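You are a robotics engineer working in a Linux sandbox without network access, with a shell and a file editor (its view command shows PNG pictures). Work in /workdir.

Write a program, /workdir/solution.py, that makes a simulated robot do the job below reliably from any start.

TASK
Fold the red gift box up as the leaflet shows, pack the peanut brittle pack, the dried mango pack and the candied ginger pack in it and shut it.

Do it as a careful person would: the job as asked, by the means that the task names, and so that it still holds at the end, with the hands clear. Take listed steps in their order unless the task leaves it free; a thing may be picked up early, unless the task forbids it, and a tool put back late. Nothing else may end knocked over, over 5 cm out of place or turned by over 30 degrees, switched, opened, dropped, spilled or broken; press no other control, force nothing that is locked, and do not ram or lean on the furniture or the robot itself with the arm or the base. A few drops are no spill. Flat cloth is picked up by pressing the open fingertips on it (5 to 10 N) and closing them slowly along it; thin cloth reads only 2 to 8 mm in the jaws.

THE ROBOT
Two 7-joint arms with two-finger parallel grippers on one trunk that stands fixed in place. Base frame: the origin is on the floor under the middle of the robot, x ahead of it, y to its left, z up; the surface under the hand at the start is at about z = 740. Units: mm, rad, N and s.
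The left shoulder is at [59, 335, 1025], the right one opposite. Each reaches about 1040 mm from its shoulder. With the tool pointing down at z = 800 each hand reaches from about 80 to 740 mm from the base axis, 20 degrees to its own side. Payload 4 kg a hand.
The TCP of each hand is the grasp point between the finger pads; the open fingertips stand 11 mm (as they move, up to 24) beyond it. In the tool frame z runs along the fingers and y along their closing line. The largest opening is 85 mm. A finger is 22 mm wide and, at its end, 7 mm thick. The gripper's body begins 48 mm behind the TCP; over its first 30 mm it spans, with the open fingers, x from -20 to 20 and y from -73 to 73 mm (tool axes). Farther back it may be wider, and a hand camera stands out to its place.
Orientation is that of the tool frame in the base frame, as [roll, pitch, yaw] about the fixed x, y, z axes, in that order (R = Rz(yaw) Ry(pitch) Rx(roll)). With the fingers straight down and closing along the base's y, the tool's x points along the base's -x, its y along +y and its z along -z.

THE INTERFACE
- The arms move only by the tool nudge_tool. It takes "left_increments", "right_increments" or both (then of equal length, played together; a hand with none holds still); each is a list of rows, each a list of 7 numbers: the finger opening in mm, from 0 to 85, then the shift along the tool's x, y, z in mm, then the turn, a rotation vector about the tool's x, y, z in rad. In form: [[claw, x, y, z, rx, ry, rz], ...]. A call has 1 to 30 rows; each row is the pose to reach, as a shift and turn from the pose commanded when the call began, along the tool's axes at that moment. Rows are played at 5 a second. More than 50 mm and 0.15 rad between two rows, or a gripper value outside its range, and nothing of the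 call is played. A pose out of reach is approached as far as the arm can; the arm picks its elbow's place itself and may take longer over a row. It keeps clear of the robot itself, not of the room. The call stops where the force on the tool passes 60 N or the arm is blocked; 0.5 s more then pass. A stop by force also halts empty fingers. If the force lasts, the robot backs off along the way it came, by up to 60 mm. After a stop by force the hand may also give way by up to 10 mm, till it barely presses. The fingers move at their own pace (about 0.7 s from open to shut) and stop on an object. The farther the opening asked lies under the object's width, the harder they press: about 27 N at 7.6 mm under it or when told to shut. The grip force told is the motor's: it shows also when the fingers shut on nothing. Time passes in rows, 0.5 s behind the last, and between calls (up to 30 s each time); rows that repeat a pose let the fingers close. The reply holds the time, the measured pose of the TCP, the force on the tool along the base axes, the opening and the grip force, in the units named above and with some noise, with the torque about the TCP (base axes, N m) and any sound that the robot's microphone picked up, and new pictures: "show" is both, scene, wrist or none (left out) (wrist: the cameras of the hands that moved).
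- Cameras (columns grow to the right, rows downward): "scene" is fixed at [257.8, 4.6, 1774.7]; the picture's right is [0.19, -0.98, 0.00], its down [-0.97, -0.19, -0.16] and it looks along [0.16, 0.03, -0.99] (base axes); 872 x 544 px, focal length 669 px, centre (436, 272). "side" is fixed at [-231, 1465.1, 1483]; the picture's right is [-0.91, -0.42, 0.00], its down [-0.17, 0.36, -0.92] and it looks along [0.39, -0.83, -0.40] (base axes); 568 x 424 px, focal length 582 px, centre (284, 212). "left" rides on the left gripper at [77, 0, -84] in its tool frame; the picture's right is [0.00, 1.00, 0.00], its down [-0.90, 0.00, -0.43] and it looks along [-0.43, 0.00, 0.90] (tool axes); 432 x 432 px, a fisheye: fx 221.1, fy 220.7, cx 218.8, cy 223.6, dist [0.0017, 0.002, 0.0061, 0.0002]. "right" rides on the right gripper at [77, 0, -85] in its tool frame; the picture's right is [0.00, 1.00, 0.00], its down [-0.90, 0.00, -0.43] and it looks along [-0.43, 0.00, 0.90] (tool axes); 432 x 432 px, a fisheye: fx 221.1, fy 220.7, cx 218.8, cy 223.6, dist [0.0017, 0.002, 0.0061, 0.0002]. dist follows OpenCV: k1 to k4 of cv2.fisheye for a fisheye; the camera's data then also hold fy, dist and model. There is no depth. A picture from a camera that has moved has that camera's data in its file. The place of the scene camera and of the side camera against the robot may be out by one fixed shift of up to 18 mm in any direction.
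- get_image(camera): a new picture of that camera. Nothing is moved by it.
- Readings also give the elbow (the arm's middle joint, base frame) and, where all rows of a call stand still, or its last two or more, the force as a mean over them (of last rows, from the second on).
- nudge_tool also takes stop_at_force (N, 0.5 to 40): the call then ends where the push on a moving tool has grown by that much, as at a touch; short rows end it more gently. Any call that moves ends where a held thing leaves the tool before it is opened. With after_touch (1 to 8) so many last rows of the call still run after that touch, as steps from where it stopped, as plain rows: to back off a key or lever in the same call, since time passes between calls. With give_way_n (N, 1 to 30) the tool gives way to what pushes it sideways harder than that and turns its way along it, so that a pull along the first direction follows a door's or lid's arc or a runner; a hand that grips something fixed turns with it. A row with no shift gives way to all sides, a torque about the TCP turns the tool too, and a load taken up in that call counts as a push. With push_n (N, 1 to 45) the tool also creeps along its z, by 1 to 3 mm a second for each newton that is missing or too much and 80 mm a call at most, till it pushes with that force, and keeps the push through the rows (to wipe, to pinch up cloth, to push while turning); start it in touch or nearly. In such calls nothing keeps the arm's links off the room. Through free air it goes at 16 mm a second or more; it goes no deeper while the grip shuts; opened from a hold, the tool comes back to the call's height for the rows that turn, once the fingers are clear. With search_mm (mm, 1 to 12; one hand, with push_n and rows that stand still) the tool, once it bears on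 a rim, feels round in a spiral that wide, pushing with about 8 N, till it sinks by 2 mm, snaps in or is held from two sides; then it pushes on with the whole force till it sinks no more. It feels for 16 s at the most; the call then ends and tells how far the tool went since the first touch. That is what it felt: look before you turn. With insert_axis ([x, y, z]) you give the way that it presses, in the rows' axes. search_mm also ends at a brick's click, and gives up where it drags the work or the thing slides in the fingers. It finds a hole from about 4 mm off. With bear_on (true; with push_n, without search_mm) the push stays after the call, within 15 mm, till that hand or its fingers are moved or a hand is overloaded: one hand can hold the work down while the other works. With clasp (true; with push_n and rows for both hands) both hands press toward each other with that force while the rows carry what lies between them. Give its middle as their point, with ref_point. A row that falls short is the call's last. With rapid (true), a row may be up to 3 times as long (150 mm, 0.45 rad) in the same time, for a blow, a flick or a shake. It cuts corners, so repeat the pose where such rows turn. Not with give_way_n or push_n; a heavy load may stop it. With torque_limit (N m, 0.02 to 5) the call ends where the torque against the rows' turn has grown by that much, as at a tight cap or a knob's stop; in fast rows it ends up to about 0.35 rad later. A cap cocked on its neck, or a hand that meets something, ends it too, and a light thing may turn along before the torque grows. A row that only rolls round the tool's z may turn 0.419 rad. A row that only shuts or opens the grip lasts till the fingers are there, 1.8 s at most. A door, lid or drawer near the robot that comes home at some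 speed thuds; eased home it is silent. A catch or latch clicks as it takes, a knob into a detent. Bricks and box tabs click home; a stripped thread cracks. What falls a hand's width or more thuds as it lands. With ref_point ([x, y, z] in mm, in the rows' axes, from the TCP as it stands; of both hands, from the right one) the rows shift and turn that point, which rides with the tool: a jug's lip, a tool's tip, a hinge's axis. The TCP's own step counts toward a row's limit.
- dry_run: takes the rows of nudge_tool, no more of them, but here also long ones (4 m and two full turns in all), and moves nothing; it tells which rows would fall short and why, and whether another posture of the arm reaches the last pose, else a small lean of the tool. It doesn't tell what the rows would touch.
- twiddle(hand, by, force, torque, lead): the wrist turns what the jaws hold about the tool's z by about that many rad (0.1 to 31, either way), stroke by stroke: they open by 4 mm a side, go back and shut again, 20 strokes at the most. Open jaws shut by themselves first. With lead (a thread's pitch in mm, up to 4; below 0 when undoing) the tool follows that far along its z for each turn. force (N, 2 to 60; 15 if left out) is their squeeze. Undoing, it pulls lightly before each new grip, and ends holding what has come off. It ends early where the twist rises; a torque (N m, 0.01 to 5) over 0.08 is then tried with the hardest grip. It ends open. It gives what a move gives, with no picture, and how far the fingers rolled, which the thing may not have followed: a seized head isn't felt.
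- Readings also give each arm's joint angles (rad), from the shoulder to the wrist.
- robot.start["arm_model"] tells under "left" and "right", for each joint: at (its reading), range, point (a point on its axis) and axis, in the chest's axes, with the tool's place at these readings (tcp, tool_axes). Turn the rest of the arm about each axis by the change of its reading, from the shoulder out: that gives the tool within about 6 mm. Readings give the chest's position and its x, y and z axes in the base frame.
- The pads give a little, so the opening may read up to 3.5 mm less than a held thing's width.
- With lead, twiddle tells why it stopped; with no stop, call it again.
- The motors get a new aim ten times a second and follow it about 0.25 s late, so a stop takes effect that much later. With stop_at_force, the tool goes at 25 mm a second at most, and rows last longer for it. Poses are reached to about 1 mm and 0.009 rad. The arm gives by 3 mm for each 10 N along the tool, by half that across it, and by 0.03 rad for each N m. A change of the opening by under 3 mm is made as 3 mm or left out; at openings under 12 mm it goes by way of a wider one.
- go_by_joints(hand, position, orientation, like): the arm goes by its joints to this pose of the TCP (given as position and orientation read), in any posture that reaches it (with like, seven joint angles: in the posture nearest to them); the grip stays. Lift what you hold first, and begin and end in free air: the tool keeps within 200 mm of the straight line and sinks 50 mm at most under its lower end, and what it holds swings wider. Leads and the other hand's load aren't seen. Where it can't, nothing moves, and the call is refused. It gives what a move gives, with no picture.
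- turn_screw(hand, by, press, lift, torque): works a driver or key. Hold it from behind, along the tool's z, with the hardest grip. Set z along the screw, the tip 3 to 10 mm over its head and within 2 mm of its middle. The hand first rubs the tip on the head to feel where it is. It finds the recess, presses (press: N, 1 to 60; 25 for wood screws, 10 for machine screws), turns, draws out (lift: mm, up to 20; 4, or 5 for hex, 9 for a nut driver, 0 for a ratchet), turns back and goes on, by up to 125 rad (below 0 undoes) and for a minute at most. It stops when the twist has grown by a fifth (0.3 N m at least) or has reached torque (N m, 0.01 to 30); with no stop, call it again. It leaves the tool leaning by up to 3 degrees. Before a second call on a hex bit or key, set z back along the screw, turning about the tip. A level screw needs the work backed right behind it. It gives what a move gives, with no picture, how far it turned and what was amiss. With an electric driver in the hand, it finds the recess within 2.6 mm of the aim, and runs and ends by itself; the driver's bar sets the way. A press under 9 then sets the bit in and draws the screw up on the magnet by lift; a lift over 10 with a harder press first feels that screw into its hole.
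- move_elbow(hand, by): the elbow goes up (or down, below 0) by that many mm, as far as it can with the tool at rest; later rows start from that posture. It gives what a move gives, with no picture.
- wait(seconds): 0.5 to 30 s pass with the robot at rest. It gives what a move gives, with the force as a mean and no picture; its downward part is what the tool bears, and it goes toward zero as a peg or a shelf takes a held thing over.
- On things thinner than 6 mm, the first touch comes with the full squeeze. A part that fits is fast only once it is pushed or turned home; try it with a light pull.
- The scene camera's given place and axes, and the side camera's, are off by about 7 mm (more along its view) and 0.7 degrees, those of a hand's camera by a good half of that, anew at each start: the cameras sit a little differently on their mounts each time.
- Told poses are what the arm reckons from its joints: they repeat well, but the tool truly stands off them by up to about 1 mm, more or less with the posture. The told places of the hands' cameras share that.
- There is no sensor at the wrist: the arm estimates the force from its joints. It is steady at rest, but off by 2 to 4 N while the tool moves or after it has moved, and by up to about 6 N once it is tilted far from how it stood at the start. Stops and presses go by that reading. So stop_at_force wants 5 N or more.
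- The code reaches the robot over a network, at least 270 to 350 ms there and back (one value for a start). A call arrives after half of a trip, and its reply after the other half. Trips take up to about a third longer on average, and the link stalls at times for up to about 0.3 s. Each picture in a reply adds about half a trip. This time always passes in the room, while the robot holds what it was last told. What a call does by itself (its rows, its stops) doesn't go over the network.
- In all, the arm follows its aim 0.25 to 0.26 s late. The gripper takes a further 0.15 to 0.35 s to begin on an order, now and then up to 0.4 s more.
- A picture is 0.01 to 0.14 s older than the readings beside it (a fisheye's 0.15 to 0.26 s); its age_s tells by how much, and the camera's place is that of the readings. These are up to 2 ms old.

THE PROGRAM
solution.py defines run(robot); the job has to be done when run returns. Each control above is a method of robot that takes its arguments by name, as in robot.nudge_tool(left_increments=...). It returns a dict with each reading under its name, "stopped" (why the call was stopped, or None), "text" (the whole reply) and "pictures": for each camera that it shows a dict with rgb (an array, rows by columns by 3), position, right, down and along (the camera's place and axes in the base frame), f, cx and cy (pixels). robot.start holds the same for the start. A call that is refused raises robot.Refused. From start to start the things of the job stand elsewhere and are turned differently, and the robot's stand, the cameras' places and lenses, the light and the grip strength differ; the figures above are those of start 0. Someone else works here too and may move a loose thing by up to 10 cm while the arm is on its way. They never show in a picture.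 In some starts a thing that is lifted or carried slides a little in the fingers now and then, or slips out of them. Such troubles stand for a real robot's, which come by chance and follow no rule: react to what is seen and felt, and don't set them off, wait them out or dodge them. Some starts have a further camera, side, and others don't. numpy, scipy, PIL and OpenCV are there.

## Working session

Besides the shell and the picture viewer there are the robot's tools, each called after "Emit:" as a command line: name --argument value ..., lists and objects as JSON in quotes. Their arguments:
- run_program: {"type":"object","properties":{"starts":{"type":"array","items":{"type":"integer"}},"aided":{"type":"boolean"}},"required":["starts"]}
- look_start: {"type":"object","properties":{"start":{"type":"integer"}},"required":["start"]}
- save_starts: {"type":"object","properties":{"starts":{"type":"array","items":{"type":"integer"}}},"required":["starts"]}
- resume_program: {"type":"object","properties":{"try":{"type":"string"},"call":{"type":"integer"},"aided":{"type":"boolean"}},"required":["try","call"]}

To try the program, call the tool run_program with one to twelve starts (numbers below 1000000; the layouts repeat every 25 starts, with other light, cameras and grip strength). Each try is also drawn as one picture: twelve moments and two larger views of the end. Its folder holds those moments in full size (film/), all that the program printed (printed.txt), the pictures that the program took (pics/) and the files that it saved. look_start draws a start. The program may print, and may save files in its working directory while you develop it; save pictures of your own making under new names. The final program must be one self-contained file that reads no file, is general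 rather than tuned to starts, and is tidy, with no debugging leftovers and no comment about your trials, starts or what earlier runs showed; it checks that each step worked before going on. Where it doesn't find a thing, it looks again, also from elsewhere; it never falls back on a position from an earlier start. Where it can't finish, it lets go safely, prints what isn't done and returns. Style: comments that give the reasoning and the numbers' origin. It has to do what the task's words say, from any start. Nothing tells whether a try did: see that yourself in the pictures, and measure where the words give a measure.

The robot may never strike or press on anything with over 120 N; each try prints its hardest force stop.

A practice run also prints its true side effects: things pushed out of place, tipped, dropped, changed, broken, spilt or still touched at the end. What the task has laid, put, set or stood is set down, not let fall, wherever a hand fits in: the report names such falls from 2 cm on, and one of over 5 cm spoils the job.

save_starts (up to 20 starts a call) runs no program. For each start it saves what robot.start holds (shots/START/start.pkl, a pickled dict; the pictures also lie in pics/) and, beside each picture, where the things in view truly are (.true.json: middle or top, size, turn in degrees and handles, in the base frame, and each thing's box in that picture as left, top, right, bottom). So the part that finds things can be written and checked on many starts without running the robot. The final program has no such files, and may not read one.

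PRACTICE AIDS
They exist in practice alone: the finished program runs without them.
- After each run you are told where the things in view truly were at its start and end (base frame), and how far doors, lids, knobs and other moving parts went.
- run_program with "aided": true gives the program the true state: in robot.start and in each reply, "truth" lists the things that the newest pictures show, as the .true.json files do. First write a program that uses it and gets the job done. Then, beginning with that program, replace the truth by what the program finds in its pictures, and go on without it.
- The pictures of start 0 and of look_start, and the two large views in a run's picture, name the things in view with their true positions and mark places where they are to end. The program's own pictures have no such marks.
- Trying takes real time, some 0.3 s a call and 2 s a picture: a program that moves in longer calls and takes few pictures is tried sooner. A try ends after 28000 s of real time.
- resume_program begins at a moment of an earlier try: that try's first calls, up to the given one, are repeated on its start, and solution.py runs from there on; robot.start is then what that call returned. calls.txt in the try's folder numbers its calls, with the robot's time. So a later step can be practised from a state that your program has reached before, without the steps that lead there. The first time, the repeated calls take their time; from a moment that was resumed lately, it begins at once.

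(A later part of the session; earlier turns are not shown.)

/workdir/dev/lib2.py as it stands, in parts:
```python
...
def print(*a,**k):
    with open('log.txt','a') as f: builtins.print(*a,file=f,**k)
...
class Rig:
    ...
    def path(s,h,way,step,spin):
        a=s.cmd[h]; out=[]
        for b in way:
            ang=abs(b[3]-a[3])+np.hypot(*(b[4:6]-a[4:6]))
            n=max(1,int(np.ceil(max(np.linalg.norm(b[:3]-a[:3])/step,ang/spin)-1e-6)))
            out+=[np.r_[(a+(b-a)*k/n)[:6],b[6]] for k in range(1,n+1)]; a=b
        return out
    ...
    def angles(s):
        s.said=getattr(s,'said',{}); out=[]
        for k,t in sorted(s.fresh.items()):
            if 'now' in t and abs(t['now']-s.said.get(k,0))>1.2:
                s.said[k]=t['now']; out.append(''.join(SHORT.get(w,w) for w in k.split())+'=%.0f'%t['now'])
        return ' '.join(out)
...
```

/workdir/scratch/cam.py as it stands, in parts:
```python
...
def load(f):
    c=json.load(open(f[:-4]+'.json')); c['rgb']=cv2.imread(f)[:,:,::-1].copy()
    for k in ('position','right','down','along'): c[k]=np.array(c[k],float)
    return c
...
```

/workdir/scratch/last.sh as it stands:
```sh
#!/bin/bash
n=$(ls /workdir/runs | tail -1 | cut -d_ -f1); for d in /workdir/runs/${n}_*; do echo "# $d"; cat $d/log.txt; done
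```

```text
truly, at the start (base frame, mm): red gift box middle [393.0, 239.0, 741.0], turned 163.0 degrees; peanut brittle pack middle [439.0, -139.0, 758.0], turned -176.0 degrees; red gift box inside top [392.0, 238.0, 743.0], turned 163.0 degrees; dried mango pack middle [444.0, -217.0, 758.0], turned -176.0 degrees; candied ginger pack middle [449.0, -294.0, 758.0], turned -176.0 degrees; red gift box left back ear middle [474.0, 112.0, 741.0], turned to 0.0 degrees (shut 90.0, open 0.0); red gift box back wall middle [363.0, 145.0, 741.0], turned to -0.0 degrees (shut 90.0, open 0.0); sweets board middle [444.0, -217.0, 744.0], turned -176.0 degrees; red gift box left side middle [503.0, 205.0, 741.0], turned to 0.0 degrees (shut 90.0, open 0.0); gift box leaflet middle [660.0, 81.0, 873.0], turned -99.0 degrees; red gift box left lid wing middle [436.0, 23.0, 741.0], turned to 0.0 degrees (shut 90.0, open 0.0); red gift box lid middle [336.0, 57.0, 741.0], turned to -0.0 degrees (shut 90.0, open 0.0); red gift box front wall middle [422.0, 333.0, 741.0], turned to -0.0 degrees (shut 90.0, open 0.0); red gift box left front ear middle [532.0, 301.0, 741.0], turned to -0.0 degrees (shut 90.0, open 0.0); red gift box right back ear middle [253.0, 180.0, 741.0], turned to 0.0 degrees (shut 90.0, open 0.0); red gift box right side middle [282.0, 273.0, 741.0], turned to 0.0 degrees (shut 90.0, open 0.0)
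truly, at the end (base frame, mm): red gift box middle [393.0, 239.0, 741.0], turned 163.0 degrees; peanut brittle pack middle [439.0, -139.0, 758.0], turned -176.0 degrees; red gift box inside top [392.0, 238.0, 743.0], turned 163.0 degrees; dried mango pack middle [444.0, -217.0, 758.0], turned -176.0 degrees; candied ginger pack middle [449.0, -294.0, 758.0], turned -176.0 degrees; sweets board middle [444.0, -217.0, 744.0], turned -176.0 degrees; yellow t-shirt middle [691.0, -317.0, 772.0], its own corners (two of the hem, then the upper outer ends) [[589.0, -344.0, 742.0], [678.0, -359.0, 741.0], [764.0, -389.0, 743.0], [653.0, -224.0, 741.0]], the middle of its top edge [787.0, -283.0, 749.0], 23% lying open; red gift box inner wall middle [438.0, 385.0, 741.0], turned to 0.0 degrees (shut 90.0, open 0.0); red gift box wall top middle [430.0, 359.0, 741.0], turned to -0.0 degrees (shut 90.0, open 0.0); red gift box front wall middle [422.0, 333.0, 741.0], turned to -0.0 degrees (shut 90.0, open 0.0); red gift box left front ear middle [532.0, 301.0, 741.0], turned to -0.0 degrees (shut 90.0, open 0.0); red gift box right front ear middle [312.0, 369.0, 741.0], turned to -0.0 degrees (shut 90.0, open 0.0); red gift box left side middle [503.0, 205.0, 741.0], turned to 0.0 degrees (shut 90.0, open 0.0); red gift box lid flap middle [310.0, -28.0, 741.0], turned to 0.0 degrees (shut 90.0, open 0.0); red gift box right side middle [282.0, 273.0, 741.0], turned to 0.0 degrees (shut 90.0, open 0.0); red gift box left lid wing middle [436.0, 23.0, 741.0], turned to 0.0 degrees (shut 90.0, open 0.0)
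truly, parts that move: red gift box left back ear turns from 90 (shut) to 0 (open) degrees: 0 at the start, 0 to 0 on the way, 0 at the end; red gift box back wall turns from 90 (shut) to 0 (open) degrees: -0 at the start, -0 to -0 on the way, -0 at the end; red gift box left side turns from 90 (shut) to 0 (open) degrees: 0 at the start, 0 to 0 on the way, 0 at the end; red gift box left lid wing turns from 90 (shut) to 0 (open) degrees: 0 at the start, 0 to 0 on the way, 0 at the end; red gift box lid turns from 90 (shut) to 0 (open) degrees: -0 at the start, -0 to -0 on the way, -0 at the end; red gift box front wall turns from 90 (shut) to 0 (open) degrees: -0 at the start, -0 to -0 on the way, -0 at the end; red gift box left front ear turns from 90 (shut) to 0 (open) degrees: -0 at the start, -0 to -0 on the way, -0 at the end; red gift box right back ear turns from 90 (shut) to 0 (open) degrees: 0 at the start, 0 to 0 on the way, 0 at the end

start 12: the program ran to its end; ended at 95 s after 47 calls; force stops 0; side effects: none; picture: runs/031_start12/film.png
truly, at the start (base frame, mm): red gift box middle [476.0, 207.0, 741.0], turned 161.0 degrees; peanut brittle pack middle [551.0, -323.0, 758.0], turned 33.0 degrees; red gift box inside top [476.0, 205.0, 743.0], turned 161.0 degrees; dried mango pack middle [508.0, -257.0, 758.0], turned 33.0 degrees; candied ginger pack middle [466.0, -191.0, 758.0], turned 33.0 degrees; sweets board middle [508.0, -257.0, 744.0], turned 33.0 degrees; red gift box back wall middle [445.0, 114.0, 741.0], turned to -0.0 degrees (shut 90.0, open 0.0); red gift box lid flap middle [386.0, -58.0, 741.0], turned to 0.0 degrees (shut 90.0, open 0.0); red gift box right back ear middle [336.0, 152.0, 741.0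], turned to 0.0 degrees (shut 90.0, open 0.0); red gift box lid middle [414.0, 26.0, 741.0], turned to -0.0 degrees (shut 90.0, open 0.0); red gift box left lid wing middle [513.0, -11.0, 741.0], turned to 0.0 degrees (shut 90.0, open 0.0); red gift box left back ear middle [554.0, 77.0, 741.0], turned to 0.0 degrees (shut 90.0, open 0.0); red gift box right side middle [367.0, 244.0, 741.0], turned to 0.0 degrees (shut 90.0, open 0.0); red gift box right lid wing middle [314.0, 57.0, 741.0], turned to 0.0 degrees (shut 90.0, open 0.0); red gift box left side middle [586.0, 169.0, 741.0], turned to 0.0 degrees (shut 90.0, open 0.0); red gift box front wall middle [508.0, 300.0, 741.0], turned to -0.0 degrees (shut 90.0, open 0.0)
truly, at the end (base frame, mm): red gift box middle [476.0, 207.0, 741.0], turned 161.0 degrees; peanut brittle pack middle [551.0, -323.0, 758.0], turned 33.0 degrees; red gift box inside top [476.0, 205.0, 743.0], turned 161.0 degrees; dried mango pack middle [508.0, -256.0, 758.0], turned 33.0 degrees; candied ginger pack middle [466.0, -191.0, 758.0], turned 33.0 degrees; sweets board middle [508.0, -257.0, 744.0], turned 33.0 degrees; red gift box lid flap middle [386.0, -58.0, 741.0], turned to 0.0 degrees (shut 90.0, open 0.0); red gift box left lid wing middle [513.0, -11.0, 741.0], turned to 0.0 degrees (shut 90.0, open 0.0); red gift box lid middle [414.0, 26.0, 741.0], turned to -0.0 degrees (shut 90.0, open 0.0); red gift box right front ear middle [400.0, 339.0, 741.0], turned to -0.0 degrees (shut 90.0, open 0.0); red gift box inner wall middle [526.0, 351.0, 741.0], turned to 0.0 degrees (shut 90.0, open 0.0); red gift box wall top middle [517.0, 326.0, 741.0], turned to -0.0 degrees (shut 90.0, open 0.0); red gift box front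 wall middle [508.0, 300.0, 741.0], turned to -0.0 degrees (shut 90.0, open 0.0); red gift box right side middle [367.0, 244.0, 741.0], turned to 0.0 degrees (shut 90.0, open 0.0); red gift box left back ear middle [554.0, 77.0, 741.0], turned to 0.0 degrees (shut 90.0, open 0.0); red gift box right lid wing middle [314.0, 57.0, 741.0], turned to 0.0 degrees (shut 90.0, open 0.0)
truly, parts that move: red gift box back wall turns from 90 (shut) to 0 (open) degrees: -0 at the start, -0 to -0 on the way, -0 at the end; red gift box lid flap turns from 90 (shut) to 0 (open) degrees: 0 at the start, 0 to 0 on the way, 0 at the end; red gift box right back ear turns from 90 (shut) to 0 (open) degrees: 0 at the start, 0 to 0 on the way, 0 at the end; red gift box lid turns from 90 (shut) to 0 (open) degrees: -0 at the start, -0 to -0 on the way, -0 at the end; red gift box left lid wing turns from 90 (shut) to 0 (open) degrees: 0 at the start, 0 to 0 on the way, 0 at the end; red gift box left back ear turns from 90 (shut) to 0 (open) degrees: 0 at the start, 0 to 0 on the way, 0 at the end; red gift box right side turns from 90 (shut) to 0 (open) degrees: 0 at the start, 0 to 0 on the way, 0 at the end; red gift box right lid wing turns from 90 (shut) to 0 (open) degrees: 0 at the start, 0 to 0 on the way, 0 at the end

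start 13: the program ran to its end; ended at 91 s after 47 calls; force stops 0; side effects: none; picture: runs/031_start13/film.png
truly, at the start (base frame, mm): red gift box middle [432.0, 92.0, 741.0], turned 8.0 degrees; peanut brittle pack middle [531.0, -330.0, 758.0], turned -162.0 degrees; red gift box inside top [431.0, 94.0, 743.0], turned 8.0 degrees; dried mango pack middle [555.0, -404.0, 758.0], turned -162.0 degrees; candied ginger pack middle [578.0, -479.0, 758.0], turned -162.0 degrees; gift box leaflet middle [759.0, -13.0, 873.0], turned -109.0 degrees; red gift box right front ear middle [560.0, 9.0, 741.0], turned to -0.0 degrees (shut 90.0, open 0.0); sweets board middle [555.0, -404.0, 744.0], turned -162.0 degrees; red gift box right side middle [546.0, 108.0, 741.0], turned to 0.0 degrees (shut 90.0, open 0.0); red gift box front wall middle [446.0, -5.0, 741.0], turned to -0.0 degrees (shut 90.0, open 0.0); red gift box wall top middle [449.0, -32.0, 741.0], turned to -0.0 degrees (shut 90.0, open 0.0); red gift box inner wall middle [453.0, -59.0, 741.0], turned to 0.0 degrees (shut 90.0, open 0.0); red gift box right back ear middle [532.0, 205.0, 741.0], turned to 0.0 degrees (shut 90.0, open 0.0); red gift box back wall middle [418.0, 189.0, 741.0], turned to -0.0 degrees (shut 90.0, open 0.0); red gift box left front ear middle [331.0, -23.0, 741.0], turned to -0.0 degrees (shut 90.0, open 0.0); red gift box left side middle [317.0, 76.0, 741.0], turned to 0.0 degrees (shut 90.0, open 0.0)
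truly, at the end (base frame, mm): red gift box middle [432.0, 92.0, 741.0], turned 8.0 degrees; peanut brittle pack middle [532.0, -330.0, 758.0], turned -162.0 degrees; red gift box inside top [431.0, 94.0, 743.0], turned 8.0 degrees; dried mango pack middle [555.0, -404.0, 758.0], turned -162.0 degrees; candied ginger pack middle [578.0, -479.0, 758.0], turned -162.0 degrees; sweets board middle [555.0, -404.0, 744.0], turned -162.0 degrees; yellow t-shirt middle [791.0, -467.0, 772.0], its own corners (two of the hem, then the upper outer ends) [[689.0, -494.0, 742.0], [778.0, -509.0, 741.0], [864.0, -539.0, 743.0], [753.0, -374.0, 741.0]], the middle of its top edge [887.0, -433.0, 749.0], 23% lying open; red gift box lid flap middle [392.0, 369.0, 741.0], turned to 0.0 degrees (shut 90.0, open 0.0); red gift box lid middle [405.0, 281.0, 741.0], turned to -0.0 degrees (shut 90.0, open 0.0); red gift box right lid wing middle [509.0, 299.0, 741.0], turned to 0.0 degrees (shut 90.0, open 0.0); red gift box left lid wing middle [300.0, 270.0, 741.0], turned to 0.0 degrees (shut 90.0, open 0.0); red gift box back wall middle [418.0, 189.0, 741.0], turned to -0.0 degrees (shut 90.0, open 0.0); red gift box right back ear middle [532.0, 205.0, 741.0], turned to 0.0 degrees (shut 90.0, open 0.0); red gift box left back ear middle [304.0, 173.0, 741.0], turned to 0.0 degrees (shut 90.0, open 0.0); red gift box right side middle [546.0, 108.0, 741.0], turned to 0.0 degrees (shut 90.0, open 0.0); red gift box left side middle [317.0, 76.0, 741.0], turned to 0.0 degrees (shut 90.0, open 0.0)
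truly, parts that move: red gift box right front ear turns from 90 (shut) to 0 (open) degrees: -0 at the start, -0 to -0 on the way, -0 at the end; red gift box right side turns from 90 (shut) to 0 (open) degrees: 0 at the start, 0 to 0 on the way, 0 at the end; red gift box front wall turns from 90 (shut) to 0 (open) degrees: -0 at the start, -0 to -0 on the way, -0 at the end; red gift box wall top turns from 90 (shut) to 0 (open) degrees: -0 at the start, -0 to -0 on the way, -0 at the end; red gift box inner wall turns from 90 (shut) to 0 (open) degrees: 0 at the start, 0 to 0 on the way, 0 at the end; red gift box right back ear turns from 90 (shut) to 0 (open) degrees: 0 at the start, 0 to 0 on the way, 0 at the end; red gift box back wall turns from 90 (shut) to 0 (open) degrees: -0 at the start, -0 to -0 on the way, -0 at the end; red gift box left front ear turns from 90 (shut) to 0 (open) degrees: -0 at the start, -0 to -0 on the way, -0 at the end

start 20: the program ran to its end; ended at 99 s after 47 calls; force stops 0; side effects: gb ginger is still touched; picture: runs/031_start20/film.png
truly, at the start (base frame, mm): red gift box middle [345.0, 207.0, 741.0], turned 171.0 degrees; peanut brittle pack middle [400.0, -228.0, 758.0], turned 83.0 degrees; red gift box inside top [344.0, 205.0, 743.0], turned 171.0 degrees; dried mango pack middle [322.0, -219.0, 758.0], turned 83.0 degrees; candied ginger pack middle [245.0, -210.0, 758.0], turned 83.0 degrees; red gift box left side middle [459.0, 188.0, 741.0], turned to 0.0 degrees (shut 90.0, open 0.0); sweets board middle [322.0, -219.0, 744.0], turned 83.0 degrees; red gift box left back ear middle [443.0, 92.0, 741.0], turned to 0.0 degrees (shut 90.0, open 0.0); red gift box back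 wall middle [329.0, 110.0, 741.0], turned to -0.0 degrees (shut 90.0, open 0.0); red gift box left front ear middle [475.0, 287.0, 741.0], turned to -0.0 degrees (shut 90.0, open 0.0); yellow t-shirt middle [691.0, -367.0, 772.0], its own corners (two of the hem, then the upper outer ends) [[589.0, -394.0, 742.0], [678.0, -408.0, 741.0], [764.0, -439.0, 743.0], [653.0, -273.0, 741.0]], the middle of its top edge [787.0, -333.0, 749.0], 23% lying open; red gift box front wall middle [360.0, 304.0, 741.0], turned to -0.0 degrees (shut 90.0, open 0.0); red gift box left lid wing middle [417.0, -2.0, 741.0], turned to 0.0 degrees (shut 90.0, open 0.0); red gift box wall top middle [365.0, 331.0, 741.0], turned to -0.0 degrees (shut 90.0, open 0.0); red gift box lid flap middle [299.0, -69.0, 741.0], turned to 0.0 degrees (shut 90.0, open 0.0); red gift box lid middle [314.0, 18.0, 741.0], turned to -0.0 degrees (shut 90.0, open 0.0)
truly, at the end (base frame, mm): red gift box middle [345.0, 207.0, 741.0], turned 171.0 degrees; peanut brittle pack middle [400.0, -228.0, 758.0], turned 83.0 degrees; red gift box inside top [344.0, 205.0, 743.0], turned 171.0 degrees; dried mango pack middle [322.0, -218.0, 758.0], turned 83.0 degrees; candied ginger pack middle [247.0, -210.0, 758.0], turned 83.0 degrees; sweets board middle [322.0, -219.0, 744.0], turned 83.0 degrees; red gift box lid flap middle [299.0, -69.0, 741.0], turned to 0.0 degrees (shut 90.0, open 0.0); red gift box lid middle [314.0, 18.0, 741.0], turned to -0.0 degrees (shut 90.0, open 0.0); red gift box right lid wing middle [209.0, 32.0, 741.0], turned to 0.0 degrees (shut 90.0, open 0.0); red gift box inner wall middle [369.0, 357.0, 741.0], turned to -0.0 degrees (shut 90.0, open 0.0); red gift box left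 lid wing middle [417.0, -2.0, 741.0], turned to 0.0 degrees (shut 90.0, open 0.0); red gift box wall top middle [365.0, 331.0, 741.0], turned to -0.0 degrees (shut 90.0, open 0.0); red gift box left front ear middle [475.0, 287.0, 741.0], turned to -0.0 degrees (shut 90.0, open 0.0); red gift box front wall middle [360.0, 304.0, 741.0], turned to -0.0 degrees (shut 90.0, open 0.0); red gift box left side middle [459.0, 188.0, 741.0], turned to 0.0 degrees (shut 90.0, open 0.0); red gift box right front ear middle [247.0, 324.0, 741.0], turned to -0.0 degrees (shut 90.0, open 0.0)
truly, parts that move: red gift box left side turns from 90 (shut) to 0 (open) degrees: 0 at the start, 0 to 0 on the way, 0 at the end; red gift box left back ear turns from 90 (shut) to 0 (open) degrees: 0 at the start, 0 to 0 on the way, 0 at the end; red gift box back wall turns from 90 (shut) to 0 (open) degrees: -0 at the start, -0 to -0 on the way, -0 at the end; red gift box left front ear turns from 90 (shut) to 0 (open) degrees: -0 at the start, -0 to -0 on the way, -0 at the end; red gift box front wall turns from 90 (shut) to 0 (open) degrees: -0 at the start, -0 to -0 on the way, -0 at the end; red gift box left lid wing turns from 90 (shut) to 0 (open) degrees: 0 at the start, 0 to 0 on the way, 0 at the end; red gift box wall top turns from 90 (shut) to 0 (open) degrees: -0 at the start, -0 to -0 on the way, -0 at the end; red gift box lid flap turns from 90 (shut) to 0 (open) degrees: 0 at the start, 0 to 0 on the way, 0 at the end

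start 21: the program crashed; ended at 88 s after 45 calls; force stops 0; side effects: none; picture: runs/031_start21/film.png
truly, at the start (base frame, mm): red gift box middle [612.0, 246.0, 741.0], turned 178.0 degrees; peanut brittle pack middle [570.0, -182.0, 758.0], turned -175.0 degrees; red gift box inside top [612.0, 245.0, 743.0], turned 178.0 degrees; dried mango pack middle [576.0, -259.0, 758.0], turned -175.0 degrees; candied ginger pack middle [582.0, -337.0, 758.0], turned -175.0 degrees; red gift box right back ear middle [494.0, 152.0, 741.0], turned to 0.0 degrees (shut 90.0, open 0.0); red gift box right lid wing middle [501.0, 55.0, 741.0], turned to 0.0 degrees (shut 90.0, open 0.0); red gift box back wall middle [609.0, 148.0, 741.0], turned to -0.0 degrees (shut 90.0, open 0.0); sweets board middle [576.0, -259.0, 744.0], turned -175.0 degrees; red gift box lid middle [606.0, 55.0, 741.0], turned to -0.0 degrees (shut 90.0, open 0.0); red gift box right side middle [497.0, 250.0, 741.0], turned to 0.0 degrees (shut 90.0, open 0.0); red gift box lid flap middle [604.0, -33.0, 741.0], turned to 0.0 degrees (shut 90.0, open 0.0); red gift box left back ear middle [725.0, 145.0, 741.0], turned to 0.0 degrees (shut 90.0, open 0.0); red gift box left lid wing middle [712.0, 49.0, 741.0], turned to 0.0 degrees (shut 90.0, open 0.0); red gift box right front ear middle [500.0, 350.0, 741.0], turned to -0.0 degrees (shut 90.0, open 0.0); red gift box front wall middle [615.0, 345.0, 741.0], turned to -0.0 degrees (shut 90.0, open 0.0)
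truly, at the end (base frame, mm): red gift box middle [612.0, 246.0, 741.0], turned 178.0 degrees; peanut brittle pack middle [571.0, -182.0, 758.0], turned -175.0 degrees; red gift box inside top [612.0, 245.0, 743.0], turned 178.0 degrees; dried mango pack middle [576.0, -258.0, 758.0], turned -175.0 degrees; candied ginger pack middle [582.0, -123.0, 750.0], turned -175.0 degrees; sweets board middle [576.0, -259.0, 744.0], turned -175.0 degrees; red gift box lid flap middle [604.0, -33.0, 741.0], turned to 0.0 degrees (shut 90.0, open 0.0); red gift box lid middle [606.0, 55.0, 741.0], turned to -0.0 degrees (shut 90.0, open 0.0); red gift box right front ear middle [500.0, 350.0, 741.0], turned to -0.0 degrees (shut 90.0, open 0.0); red gift box right lid wing middle [501.0, 55.0, 741.0], turned to 0.0 degrees (shut 90.0, open 0.0); red gift box left lid wing middle [712.0, 49.0, 741.0], turned to 0.0 degrees (shut 90.0, open 0.0); yellow t-shirt middle [841.0, -317.0, 772.0], its own corners (two of the hem, then the upper outer ends) [[739.0, -344.0, 742.0], [828.0, -359.0, 741.0], [914.0, -389.0, 743.0], [803.0, -224.0, 741.0]], the middle of its top edge [937.0, -283.0, 749.0], 23% lying open; red gift box right side middle [497.0, 250.0, 741.0], turned to 0.0 degrees (shut 90.0, open 0.0); red gift box wall top middle [616.0, 372.0, 741.0], turned to -0.0 degrees (shut 90.0, open 0.0); red gift box inner wall middle [617.0, 399.0, 741.0], turned to 0.0 degrees (shut 90.0, open 0.0); red gift box front wall middle [615.0, 345.0, 741.0], turned to -0.0 degrees (shut 90.0, open 0.0)
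truly, parts that move: red gift box right back ear turns from 90 (shut) to 0 (open) degrees: 0 at the start, 0 to 0 on the way, 0 at the end; red gift box right lid wing turns from 90 (shut) to 0 (open) degrees: 0 at the start, 0 to 0 on the way, 0 at the end; red gift box back wall turns from 90 (shut) to 0 (open) degrees: -0 at the start, -0 to -0 on the way, -0 at the end; red gift box lid turns from 90 (shut) to 0 (open) degrees: -0 at the start, -0 to -0 on the way, -0 at the end; red gift box right side turns from 90 (shut) to 0 (open) degrees: 0 at the start, 0 to 0 on the way, 0 at the end; red gift box lid flap turns from 90 (shut) to 0 (open) degrees: 0 at the start, 0 to 0 on the way, 0 at the end; red gift box left back ear turns from 90 (shut) to 0 (open) degrees: 0 at the start, 0 to 0 on the way, 0 at the end; red gift box left lid wing turns from 90 (shut) to 0 (open) degrees: 0 at the start, 0 to 0 on the way, 0 at the end
Traceback (most recent call last):
  File "solution.py", line 146, in run
    g.move('right',[Q(800,39),Q(800,39,(0,330)),Q(800,39)],step=40); snap('held',['right']); t=g.truth[n]; print(' back',g.r['right_opening'],g.r['right_grasp_force'],t['centre'],t['yaw'],t['tilt'])
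    ~~~~~~^^^^^^^^^^^^^^^^^^^^^^^^^^^^^^^^^^^^^^^^^^^^^^^^^^^^^^^^^
  File "solution.py", line 75, in move
    def move(s,h,way,**kw): return s.go(**{h:way},**kw)
                                   ~~~~^^^^^^^^^^^^^^^^
  File "solution.py", line 54, in go
    s.r=s.robot.nudge_tool(**args,**kw); s.n+=1; s.note(s.r)
        ~~~~~~~~~~~~~~~~~~^^^^^^^^^^^^^
Refused: row 1 steps farther than a row can; nothing moved
```

```bash
cd /workdir; bash scratch/last.sh | grep -v '^home' | cut -c1-150
```

```text
# /workdir/runs/031_start0
peanut brittle pack [481.0, -138.0, 758.0] 163.0 0
 grip 42.0 17.5
 up 42.0 18.1 [-1.6  1.1 -0.9]
 back 42.0 18.5 [481.0, -138.0, 803.0] 163.0 0
 put [481.0, -139.0, 758.0] 163.0 0
dried mango pack [459.0, -213.0, 758.0] 163.0 0
 grip 42.0 17.7
 up 42.0 17.8 [-1.5  2.2 -1.6]
 back 42.0 16.9 [458.0, -213.0, 803.0] 163.0 0
 put [458.0, -213.0, 758.0] 163.0 0
candied ginger pack [436.0, -288.0, 758.0] 163.0 0
 grip 42.0 17.3
 up 42.0 17.9 [ 0.3  0.2 -2.4]
  STOP 44 stopped in row 6 (right hand): the held thing left the tool; the commanded 
# /workdir/runs/031_start1
peanut brittle pack [654.0, -261.0, 758.0] 74.0 0
 grip 42.1 18.9
 up 42.1 18.6 [-1.8 -0.5 -0.5]
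 back 42.1 19.3 [653.0, -261.0, 804.0] 74.0 0
 put [654.0, -260.0, 758.0] 74.0 0
dried mango pack [579.0, -239.0, 758.0] 74.0 0
 grip 42.1 18.4
 up 42.1 18.4 [ 1.  -1.5 -1.8]
 back 42.1 18.6 [579.0, -239.0, 803.0] 74.0 0
 put [579.0, -239.0, 758.0] 74.0 0
candied ginger pack [504.0, -218.0, 758.0] 74.0 0
 grip 42.1 18.8
 up 42.1 19.0 [ 1.2 -1.  -2.7]
 back 42.1 18.6 [504.0, -216.0, 803.0] 74.0 0
 put [503.0, -216.0, 758.0] 74.0 0
# /workdir/runs/031_start12
peanut brittle pack [551.0, -323.0, 758.0] 33.0 0
 grip 42.0 17.4
 up 42.0 17.3 [-0.8  0.9 -0.7]
 back 42.0 17.4 [550.0, -323.0, 803.0] 33.0 0
 put [551.0, -323.0, 758.0] 33.0 0
dried mango pack [508.0, -257.0, 758.0] 33.0 0
 grip 42.0 17.4
 up 42.0 17.8 [-0.8  1.4  0.3]
 back 42.0 17.2 [508.0, -257.0, 803.0] 33.0 0
 put [508.0, -256.0, 758.0] 33.0 0
candied ginger pack [466.0, -191.0, 758.0] 33.0 0
 grip 42.0 17.8
 up 42.0 17.5 [-0.5  1.  -0.9]
 back 42.0 17.5 [466.0, -191.0, 803.0] 33.0 0
 put [466.0, -191.0, 758.0] 33.0 0
# /workdir/runs/031_start13
peanut brittle pack [531.0, -330.0, 758.0] -162.0 0
 grip 42.0 20.3
 up 42.0 20.6 [-0.8  1.  -2.1]
 back 42.0 20.1 [531.0, -330.0, 803.0] -162.0 0
 put [532.0, -330.0, 758.0] -162.0 0
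dried mango pack [555.0, -404.0, 758.0] -162.0 0
 grip 42.0 19.6
 up 42.0 20.0 [-0.3 -0.2 -0.5]
 back 42.0 19.6 [554.0, -404.0, 802.0] -162.0 0
 put [555.0, -404.0, 758.0] -162.0 0
candied ginger pack [578.0, -479.0, 758.0] -162.0 0
 grip 42.0 19.4
 up 42.0 19.9 [ 0.4  0.1 -0.8]
 back 42.0 19.7 [578.0, -479.0, 803.0] -162.0 0
 put [578.0, -479.0, 758.0] -162.0 0
# /workdir/runs/031_start2
peanut brittle pack [291.0, -127.0, 758.0] -113.0 0
 grip 42.0 18.1
 up 42.0 17.8 [-3.5 -2.3 -1.7]
 back 42.0 17.6 [291.0, -127.0, 803.0] -113.0 0
 put [291.0, -127.0, 758.0] -113.0 0
dried mango pack [363.0, -157.0, 758.0] -113.0 0
 grip 42.0 17.9
 up 42.0 17.9 [-0.2 -0.9 -1.7]
 back 42.0 18.0 [363.0, -157.0, 803.0] -113.0 0
 put [363.0, -157.0, 758.0] -113.0 0
candied ginger pack [435.0, -187.0, 758.0] -113.0 0
 grip 42.0 17.8
 up 42.0 17.7 [-0.4 -1.2 -0.6]
 back 42.0 17.3 [434.0, -187.0, 803.0] -113.0 0
 put [435.0, -188.0, 758.0] -113.0 0
# /workdir/runs/031_start20
peanut brittle pack [400.0, -228.0, 758.0] 83.0 0
 grip 41.9 18.3
 up 41.9 18.3 [-1.7  1.  -1.2]
 back 41.9 18.9 [400.0, -228.0, 804.0] 83.0 0
 put [400.0, -228.0, 758.0] 83.0 0
dried mango pack [322.0, -219.0, 758.0] 83.0 0
 grip 41.9 18.2
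 up 41.9 17.7 [-0.5  2.4 -1.9]
 back 41.9 18.4 [322.0, -218.0, 802.0] 83.0 0
 put [322.0, -218.0, 758.0] 83.0 0
candied ginger pack [245.0, -210.0, 758.0] 83.0 0
  TEXT 40 right hand out of reach, approached as far as the arm can: row 4 (row 4: joint 4 at its end (1 is at the shoulder); short by 9.0 mm and 0.0 
   joints right [-0.28, 1.13, -1.5, 2.53, 1.35, 1.17, -0.73]
  STOP 40 out of reach
  TEXT 41 right hand out of reach, approached as far as the arm can: row 1 (row 1: joint 4 at its end (1 is at the shoulder); short by 8.0 mm and 0.01
   joints right [-0.28, 1.13, -1.49, 2.53, 1.36, 1.17, -0.75]
  STOP 41 out of reach
 grip 41.9 18.0
 up 41.9 18.1 [-0.5 -0.6 -1.3]
 back 41.9 18.5 [245.0, -211.0, 795.0] 83.0 0
  TEXT 46 right hand out of reach, approached as far as the arm can: row 3 (row 3: joint 4 at its end (1 is at the shoulder); short by 8.0 mm and 0.0 
   joints right [-0.27, 1.14, -1.5, 2.53, 1.36, 1.18, -0.75]
  STOP 46 out of reach
 put [247.0, -210.0, 758.0] 83.0 0
# /workdir/runs/031_start21
peanut brittle pack [570.0, -182.0, 758.0] -175.0 0
 grip 42.0 18.0
 up 42.0 18.0 [-1.3 -0.2 -0.8]
 back 42.0 18.1 [570.0, -182.0, 799.0] -175.0 0
 put [571.0, -182.0, 758.0] -175.0 0
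dried mango pack [576.0, -259.0, 758.0] -175.0 0
 grip 42.0 17.4
 up 42.0 18.0 [ 1.2 -1.6 -1.9]
 back 42.0 18.0 [576.0, -258.0, 802.0] -175.0 0
 put [576.0, -258.0, 758.0] -175.0 0
candied ginger pack [582.0, -337.0, 758.0] -175.0 0
 grip 42.0 17.5
 up 42.0 17.7 [ 1.3 -0.1 -0.4]
  STOP 44 stopped in row 16 (right hand): the held thing left the tool; the commanded
# /workdir/runs/031_start4
peanut brittle pack [269.0, -214.0, 758.0] -50.0 0
 grip 42.1 20.5
 up 42.1 20.8 [-0.2 -0.4 -2. ]
 back 42.1 21.4 [268.0, -214.0, 803.0] -50.0 0
 put [268.0, -214.0, 758.0] -50.0 0
dried mango pack [329.0, -164.0, 758.0] -50.0 0
 grip 42.1 20.2
 up 42.1 20.2 [-0.5 -0.4 -1.5]
 back 42.1 20.4 [328.0, -163.0, 803.0] -50.0 0
 put [328.0, -164.0, 758.0] -50.0 0
candied ginger pack [388.0, -113.0, 758.0] -50.0 0
 grip 42.1 20.6
 up 42.1 20.5 [-0.1 -1.4 -0.4]
 back 42.1 20.2 [388.0, -113.0, 803.0] -50.0 0
 put [388.0, -113.0, 758.0] -50.0 0
# /workdir/runs/031_start5
peanut brittle pack [481.0, -107.0, 758.0] -159.0 0
 grip 42.0 5.4
 up 42.0 5.6 [ 0.3  0.  -0.2]
 back 42.0 5.2 [480.0, -107.0, 803.0] -159.0 0
 put [480.0, -106.0, 758.0] -159.0 0
dried mango pack [508.0, -180.0, 758.0] -159.0 0
 grip 42.0 5.5
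 up 42.0 5.8 [-0.3 -0.8 -1.8]
 back 42.0 6.1 [508.0, -178.0, 802.0] -159.0 0
 put [508.0, -179.0, 758.0] -159.0 0
candied ginger pack [536.0, -253.0, 758.0] -159.0 0
 grip 42.0 6.5
 up 42.0 6.1 [-1.2 -1.3 -1.2]
 back 42.0 6.4 [535.0, -253.0, 803.0] -159.0 0
 put [535.0, -253.0, 758.0] -159.0 0
# /workdir/runs/031_start9
peanut brittle pack [439.0, -139.0, 758.0] -176.0 0
 grip 42.1 17.5
 up 42.1 17.4 [ 0.1 -0.5 -0.8]
 back 42.1 17.3 [439.0, -139.0, 803.0] -176.0 0
 put [439.0, -139.0, 758.0] -176.0 0
dried mango pack [444.0, -217.0, 758.0] -176.0 0
 grip 42.1 17.3
 up 42.1 17.4 [-0.7 -1.1 -2.1]
 back 42.1 17.4 [444.0, -217.0, 803.0] -176.0 0
 put [444.0, -217.0, 758.0] -176.0 0
candied ginger pack [449.0, -294.0, 758.0] -176.0 0
 grip 42.1 17.5
 up 42.1 17.4 [ 0.3  0.5 -1.4]
 back 42.1 17.3 [450.0, -294.0, 803.0] -176.0 0
 put [449.0, -294.0, 758.0] -176.0 0
```

```bash
cd /workdir
python3 - <<'E'
import pickle,cv2,numpy as np
rows=[]
for s in (1,5,12):
    D=pickle.load(open(f'runs/031_start{s}/data.pkl','rb'))
    if s==1: print([(d['tag'],d['cam']) for d in D])
    rows.append(np.hstack([D[i]['pic']['rgb'][:,:,::-1] for i in (0,3,9,10)]))
cv2.imwrite('scratch/m.png',np.vstack(rows))
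E
```

```text
[('home', 'left'), ('home', 'right'), ('home', 'scene'), ('cal', 'left'), ('cal', 'right'), ('cal', 'left'), ('cal', 'right'), ('cal', 'left'), ('cal', 'right'), ('board', 'right'), ('peanut brittle pack', 'right'), ('held', 'right'), ('held', 'right'), ('put', 'right'), ('dried mango pack', 'right'), ('held', 'right'), ('held', 'right'), ('put', 'right'), ('candied ginger pack', 'right'), ('held', 'right'), ('held', 'right'), ('put', 'right')]
```

View /workdir/scratch/m.png

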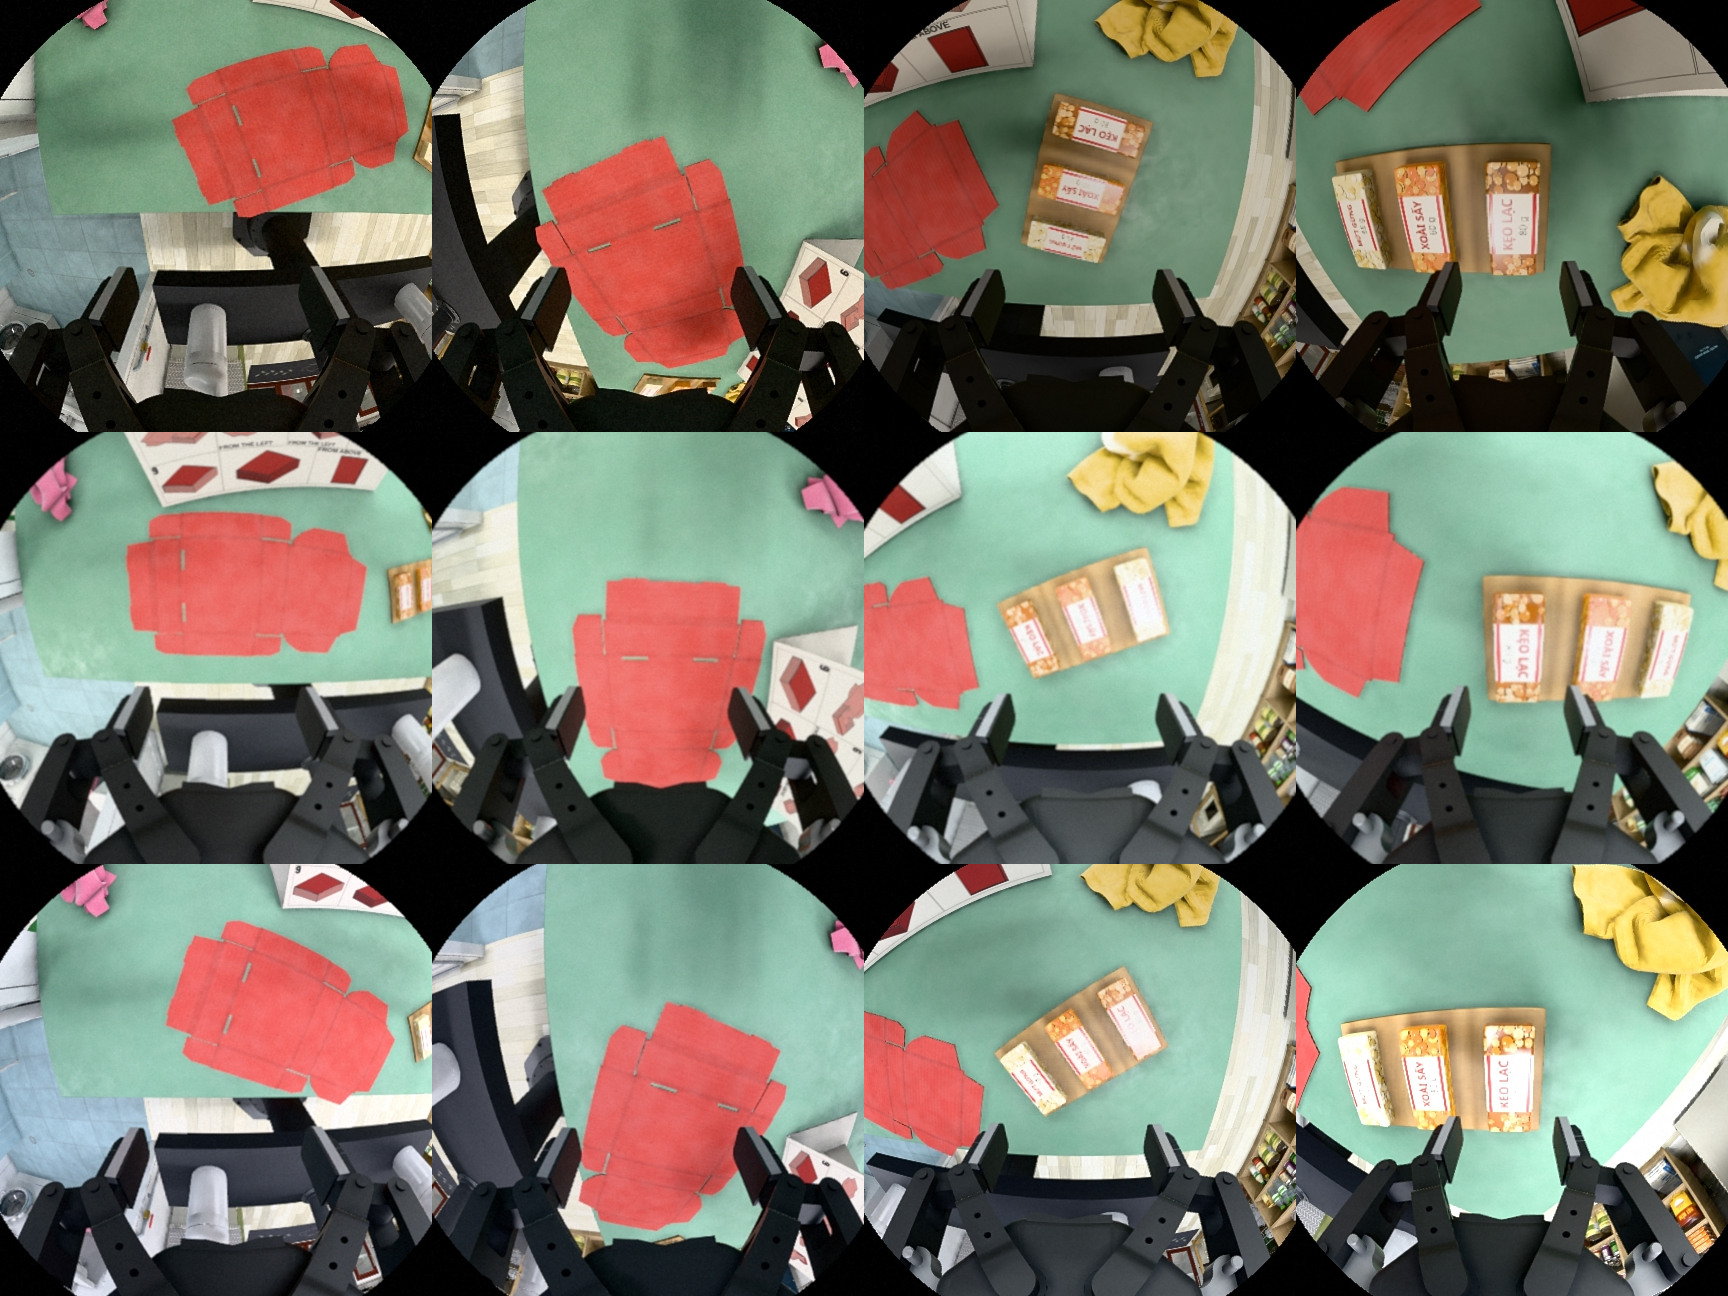

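```bash
mkdir -p /workdir/src; cd /workdir; cat > src/a_head.py <<'E'
"""Folds the red gift box, packs the three packs into it and shuts it. Units: mm, N, degrees."""
import cv2
import numpy as np
from scipy.optimize import least_squares
from scipy.spatial.transform import Rotation

HANDS = ('left', 'right')
TABLE = 740.0                     # height of the table top
UP = np.array([0.0, 0.0, 1.0])


class Failed(Exception):
    """A step did not work, even when it was tried again."""


def sin(angle):
    return np.sin(np.radians(angle))


def cos(angle):
    return np.cos(np.radians(angle))


def turn(axis, angle):
    return Rotation.from_rotvec(np.radians(angle) * np.asarray(axis, float)).as_matrix()


def wrap(angle, period=360):
    return (angle + period / 2) % period - period / 2

E
cat > src/b_card.py <<'E'

# ---------------------------------------------------------------------------- the card
# Box frame: origin on the table under the middle of the base, x away from the robot, y toward
# the front wall (the lid lies at -y). The sizes are measured on the flat blank; it is 3 thick
# and bends about its mid-plane.
SKIN = 1.5


def both_halves(half):
    """Outline of a panel that is symmetric in x, from its corners at x > 0."""
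    return half + [(-x, y) for x, y in half[::-1]]


# name: parent, a point of its crease, the direction in which it lies from there, convex outline
PANELS = {
    'base': (None, None, None, both_halves([(91.5, -74.1), (91.5, 74.1)])),
    'front wall': ('base', (0, 74.1), (0, 1), both_halves([(91.5, 74.1), (91.5, 122.2)])),
    'wall top': ('front wall', (0, 122.2), (0, 1), both_halves([(88, 122.2), (88, 129.2)])),
    'inner wall': ('wall top', (0, 129.2), (0, 1), both_halves([(88, 129.2), (88, 175.5)])),
    'back wall': ('base', (0, -74.1), (0, -1), both_halves([(92.5, -122.2), (92.5, -74.1)])),
    'lid': ('back wall', (0, -122.2), (0, -1), both_halves([(87, -260.1), (87, -122.2)])),
    'flap': ('lid', (0, -260.1), (0, -1), both_halves([(70, -299), (82, -285), (82, -260.1)])),
}
ENDS = {1: 'far', -1: 'near'}
for _sx, _end in ENDS.items():
    for _name, _parent, _hinge, _out, _outline in (
            ('side', 'base', (91.5, 0), (1, 0), [(91.5, -70.8), (139.7, -70.8), (139.7, 70.8), (91.5, 70.8)]),
            ('front ear', _end + ' side', (0, 70.8), (0, 1),
             [(94.5, 70.8), (137.5, 70.8), (137.5, 121), (127, 131), (94.5, 131)]),
            ('back ear', _end + ' side', (0, -70.8), (0, -1),
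             [(94.5, -126), (118, -126), (137.5, -116), (137.5, -70.8), (94.5, -70.8)]),
            ('wing', 'lid', (87, 0), (1, 0),
             [(87, -252), (127, -238), (127, -172), (120, -155), (110, -140), (100, -131), (87, -128)])):
        PANELS[_end + ' ' + _name] = (_parent, (_sx * _hinge[0], _hinge[1]), (_sx * _out[0], _out[1]),
                                      [(_sx * x, y) for x, y in _outline])
CREASES = [name for name in PANELS if name != 'base']
CORNERS = 7                       # outlines are padded to this many corners


def folded(angles):
    """Corners of both faces of every panel in the box frame, with the creases at these angles."""
    place, faces = {None: (np.eye(3), np.zeros(3))}, []
    for name, (parent, hinge, out, outline) in PANELS.items():
        rotation, shift = place[parent]
        if parent:
            x, y = out
            c, s = cos(angles[name]) - 1, sin(angles[name])
            bend = np.array([[1 + c * x * x, 0, -s * x], [0, 1 + c * y * y, -s * y], [s * x, s * y, 1 + c]])
            pivot = np.array([*hinge, SKIN])
            rotation, shift = rotation @ bend, shift + rotation @ (pivot - bend @ pivot)
        place[name] = rotation, shift
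        flat = np.array(outline + outline[-1:] * (CORNERS - len(outline))) @ rotation[:, :2].T + shift
        faces += [flat, flat + 2 * SKIN * rotation[:, 2]]
    return np.array(faces)

E
cat > scratch/v1.py <<'E'
import pickle,sys,cv2,numpy as np
sys.path.insert(0,'scratch'); from cam import *
for s in (1,2,4,5,9,12,13,20):
    D=pickle.load(open(f'runs/031_start{s}/data.pkl','rb'))
    b=[t for d in D for t in d['truth'] if t['name']=='red gift box'][0]
    for i in (5,6):
        p=D[i]['pic']; im=cv2.GaussianBlur(p['rgb'].astype(np.float32),(0,0),0.7)+8
        a=np.log(im[...,0]/im[...,1]); c=np.log(im[...,2]/im[...,1])
        m=np.zeros(a.shape,bool); m[20:250]=1; m&=im.sum(2)>100
        red=m&(a>0.5); gr=m&(a<-0.1)&(c<0.05)
        q=lambda v:np.round(np.percentile(v,[1,50,99]),2).tolist()
        print(s,i,'red',q(a[red]),q(c[red]),'green',q(a[gr]),q(c[gr]),p['f'],p['cx'],p['cy'])
E
python3 scratch/v1.py
```

```text
1 5 red [0.66, 0.93, 1.1] [-0.3, -0.17, -0.11] green [-0.34, -0.26, -0.2] [-0.24, -0.21, -0.17] 221.1 218.8 223.6
1 6 red [0.53, 1.03, 1.25] [-1.54, -0.21, -0.12] green [-0.29, -0.23, -0.13] [-0.25, -0.19, -0.16] 221.1 218.8 223.6
2 5 red [0.63, 0.81, 0.99] [-0.24, -0.15, -0.11] green [-0.27, -0.23, -0.15] [-0.26, -0.23, -0.2] 221.1 218.8 223.6
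2 6 red [0.55, 0.84, 0.99] [-0.28, -0.18, -0.11] green [-0.28, -0.24, -0.15] [-0.25, -0.21, -0.19] 221.1 218.8 223.6
4 5 red [0.67, 0.87, 1.07] [-0.3, -0.18, -0.14] green [-0.23, -0.19, -0.13] [-0.27, -0.24, -0.21] 221.1 218.8 223.6
4 6 red [0.64, 0.89, 1.06] [-0.29, -0.19, -0.12] green [-0.26, -0.21, -0.15] [-0.25, -0.22, -0.18] 221.1 218.8 223.6
5 5 red [0.6, 0.78, 0.92] [-0.1, -0.06, -0.03] green [-0.31, -0.27, -0.17] [-0.16, -0.14, -0.11] 221.1 218.8 223.6
5 6 red [0.59, 0.79, 0.92] [-0.1, -0.06, -0.02] green [-0.32, -0.27, -0.16] [-0.15, -0.12, -0.1] 221.1 218.8 223.6
9 5 red [0.57, 0.71, 0.96] [-0.17, -0.07, -0.04] green [-0.29, -0.26, -0.18] [-0.19, -0.17, -0.15] 221.1 218.8 223.6
9 6 red [0.59, 0.9, 1.12] [-0.32, -0.17, -0.12] green [-0.23, -0.19, -0.13] [-0.25, -0.22, -0.19] 221.1 218.8 223.6
12 5 red [0.64, 0.81, 0.96] [-0.04, -0.01, 0.01] green [-0.32, -0.28, -0.2] [-0.11, -0.1, -0.07] 221.1 218.8 223.6
12 6 red [0.63, 0.88, 1.05] [-0.06, -0.02, -0.0] green [-0.32, -0.27, -0.17] [-0.13, -0.1, -0.08] 221.1 218.8 223.6
13 5 red [0.67, 0.91, 1.07] [-0.2, -0.13, -0.1] green [-0.28, -0.23, -0.12] [-0.21, -0.18, 0.01] 221.1 218.8 223.6
13 6 red [0.65, 0.93, 1.11] [-0.23, -0.14, -0.09] green [-0.29, -0.23, -0.17] [-0.2, -0.16, -0.14] 221.1 218.8 223.6
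20 5 red [0.64, 0.83, 0.95] [-0.17, -0.11, -0.08] green [-0.31, -0.26, -0.19] [-0.22, -0.18, -0.15] 221.1 218.8 223.6
20 6 red [0.53, 0.91, 1.05] [-1.57, -0.17, -0.13] green [-0.27, -0.22, -0.15] [-0.24, -0.21, -0.19] 221.1 218.8 223.6
```

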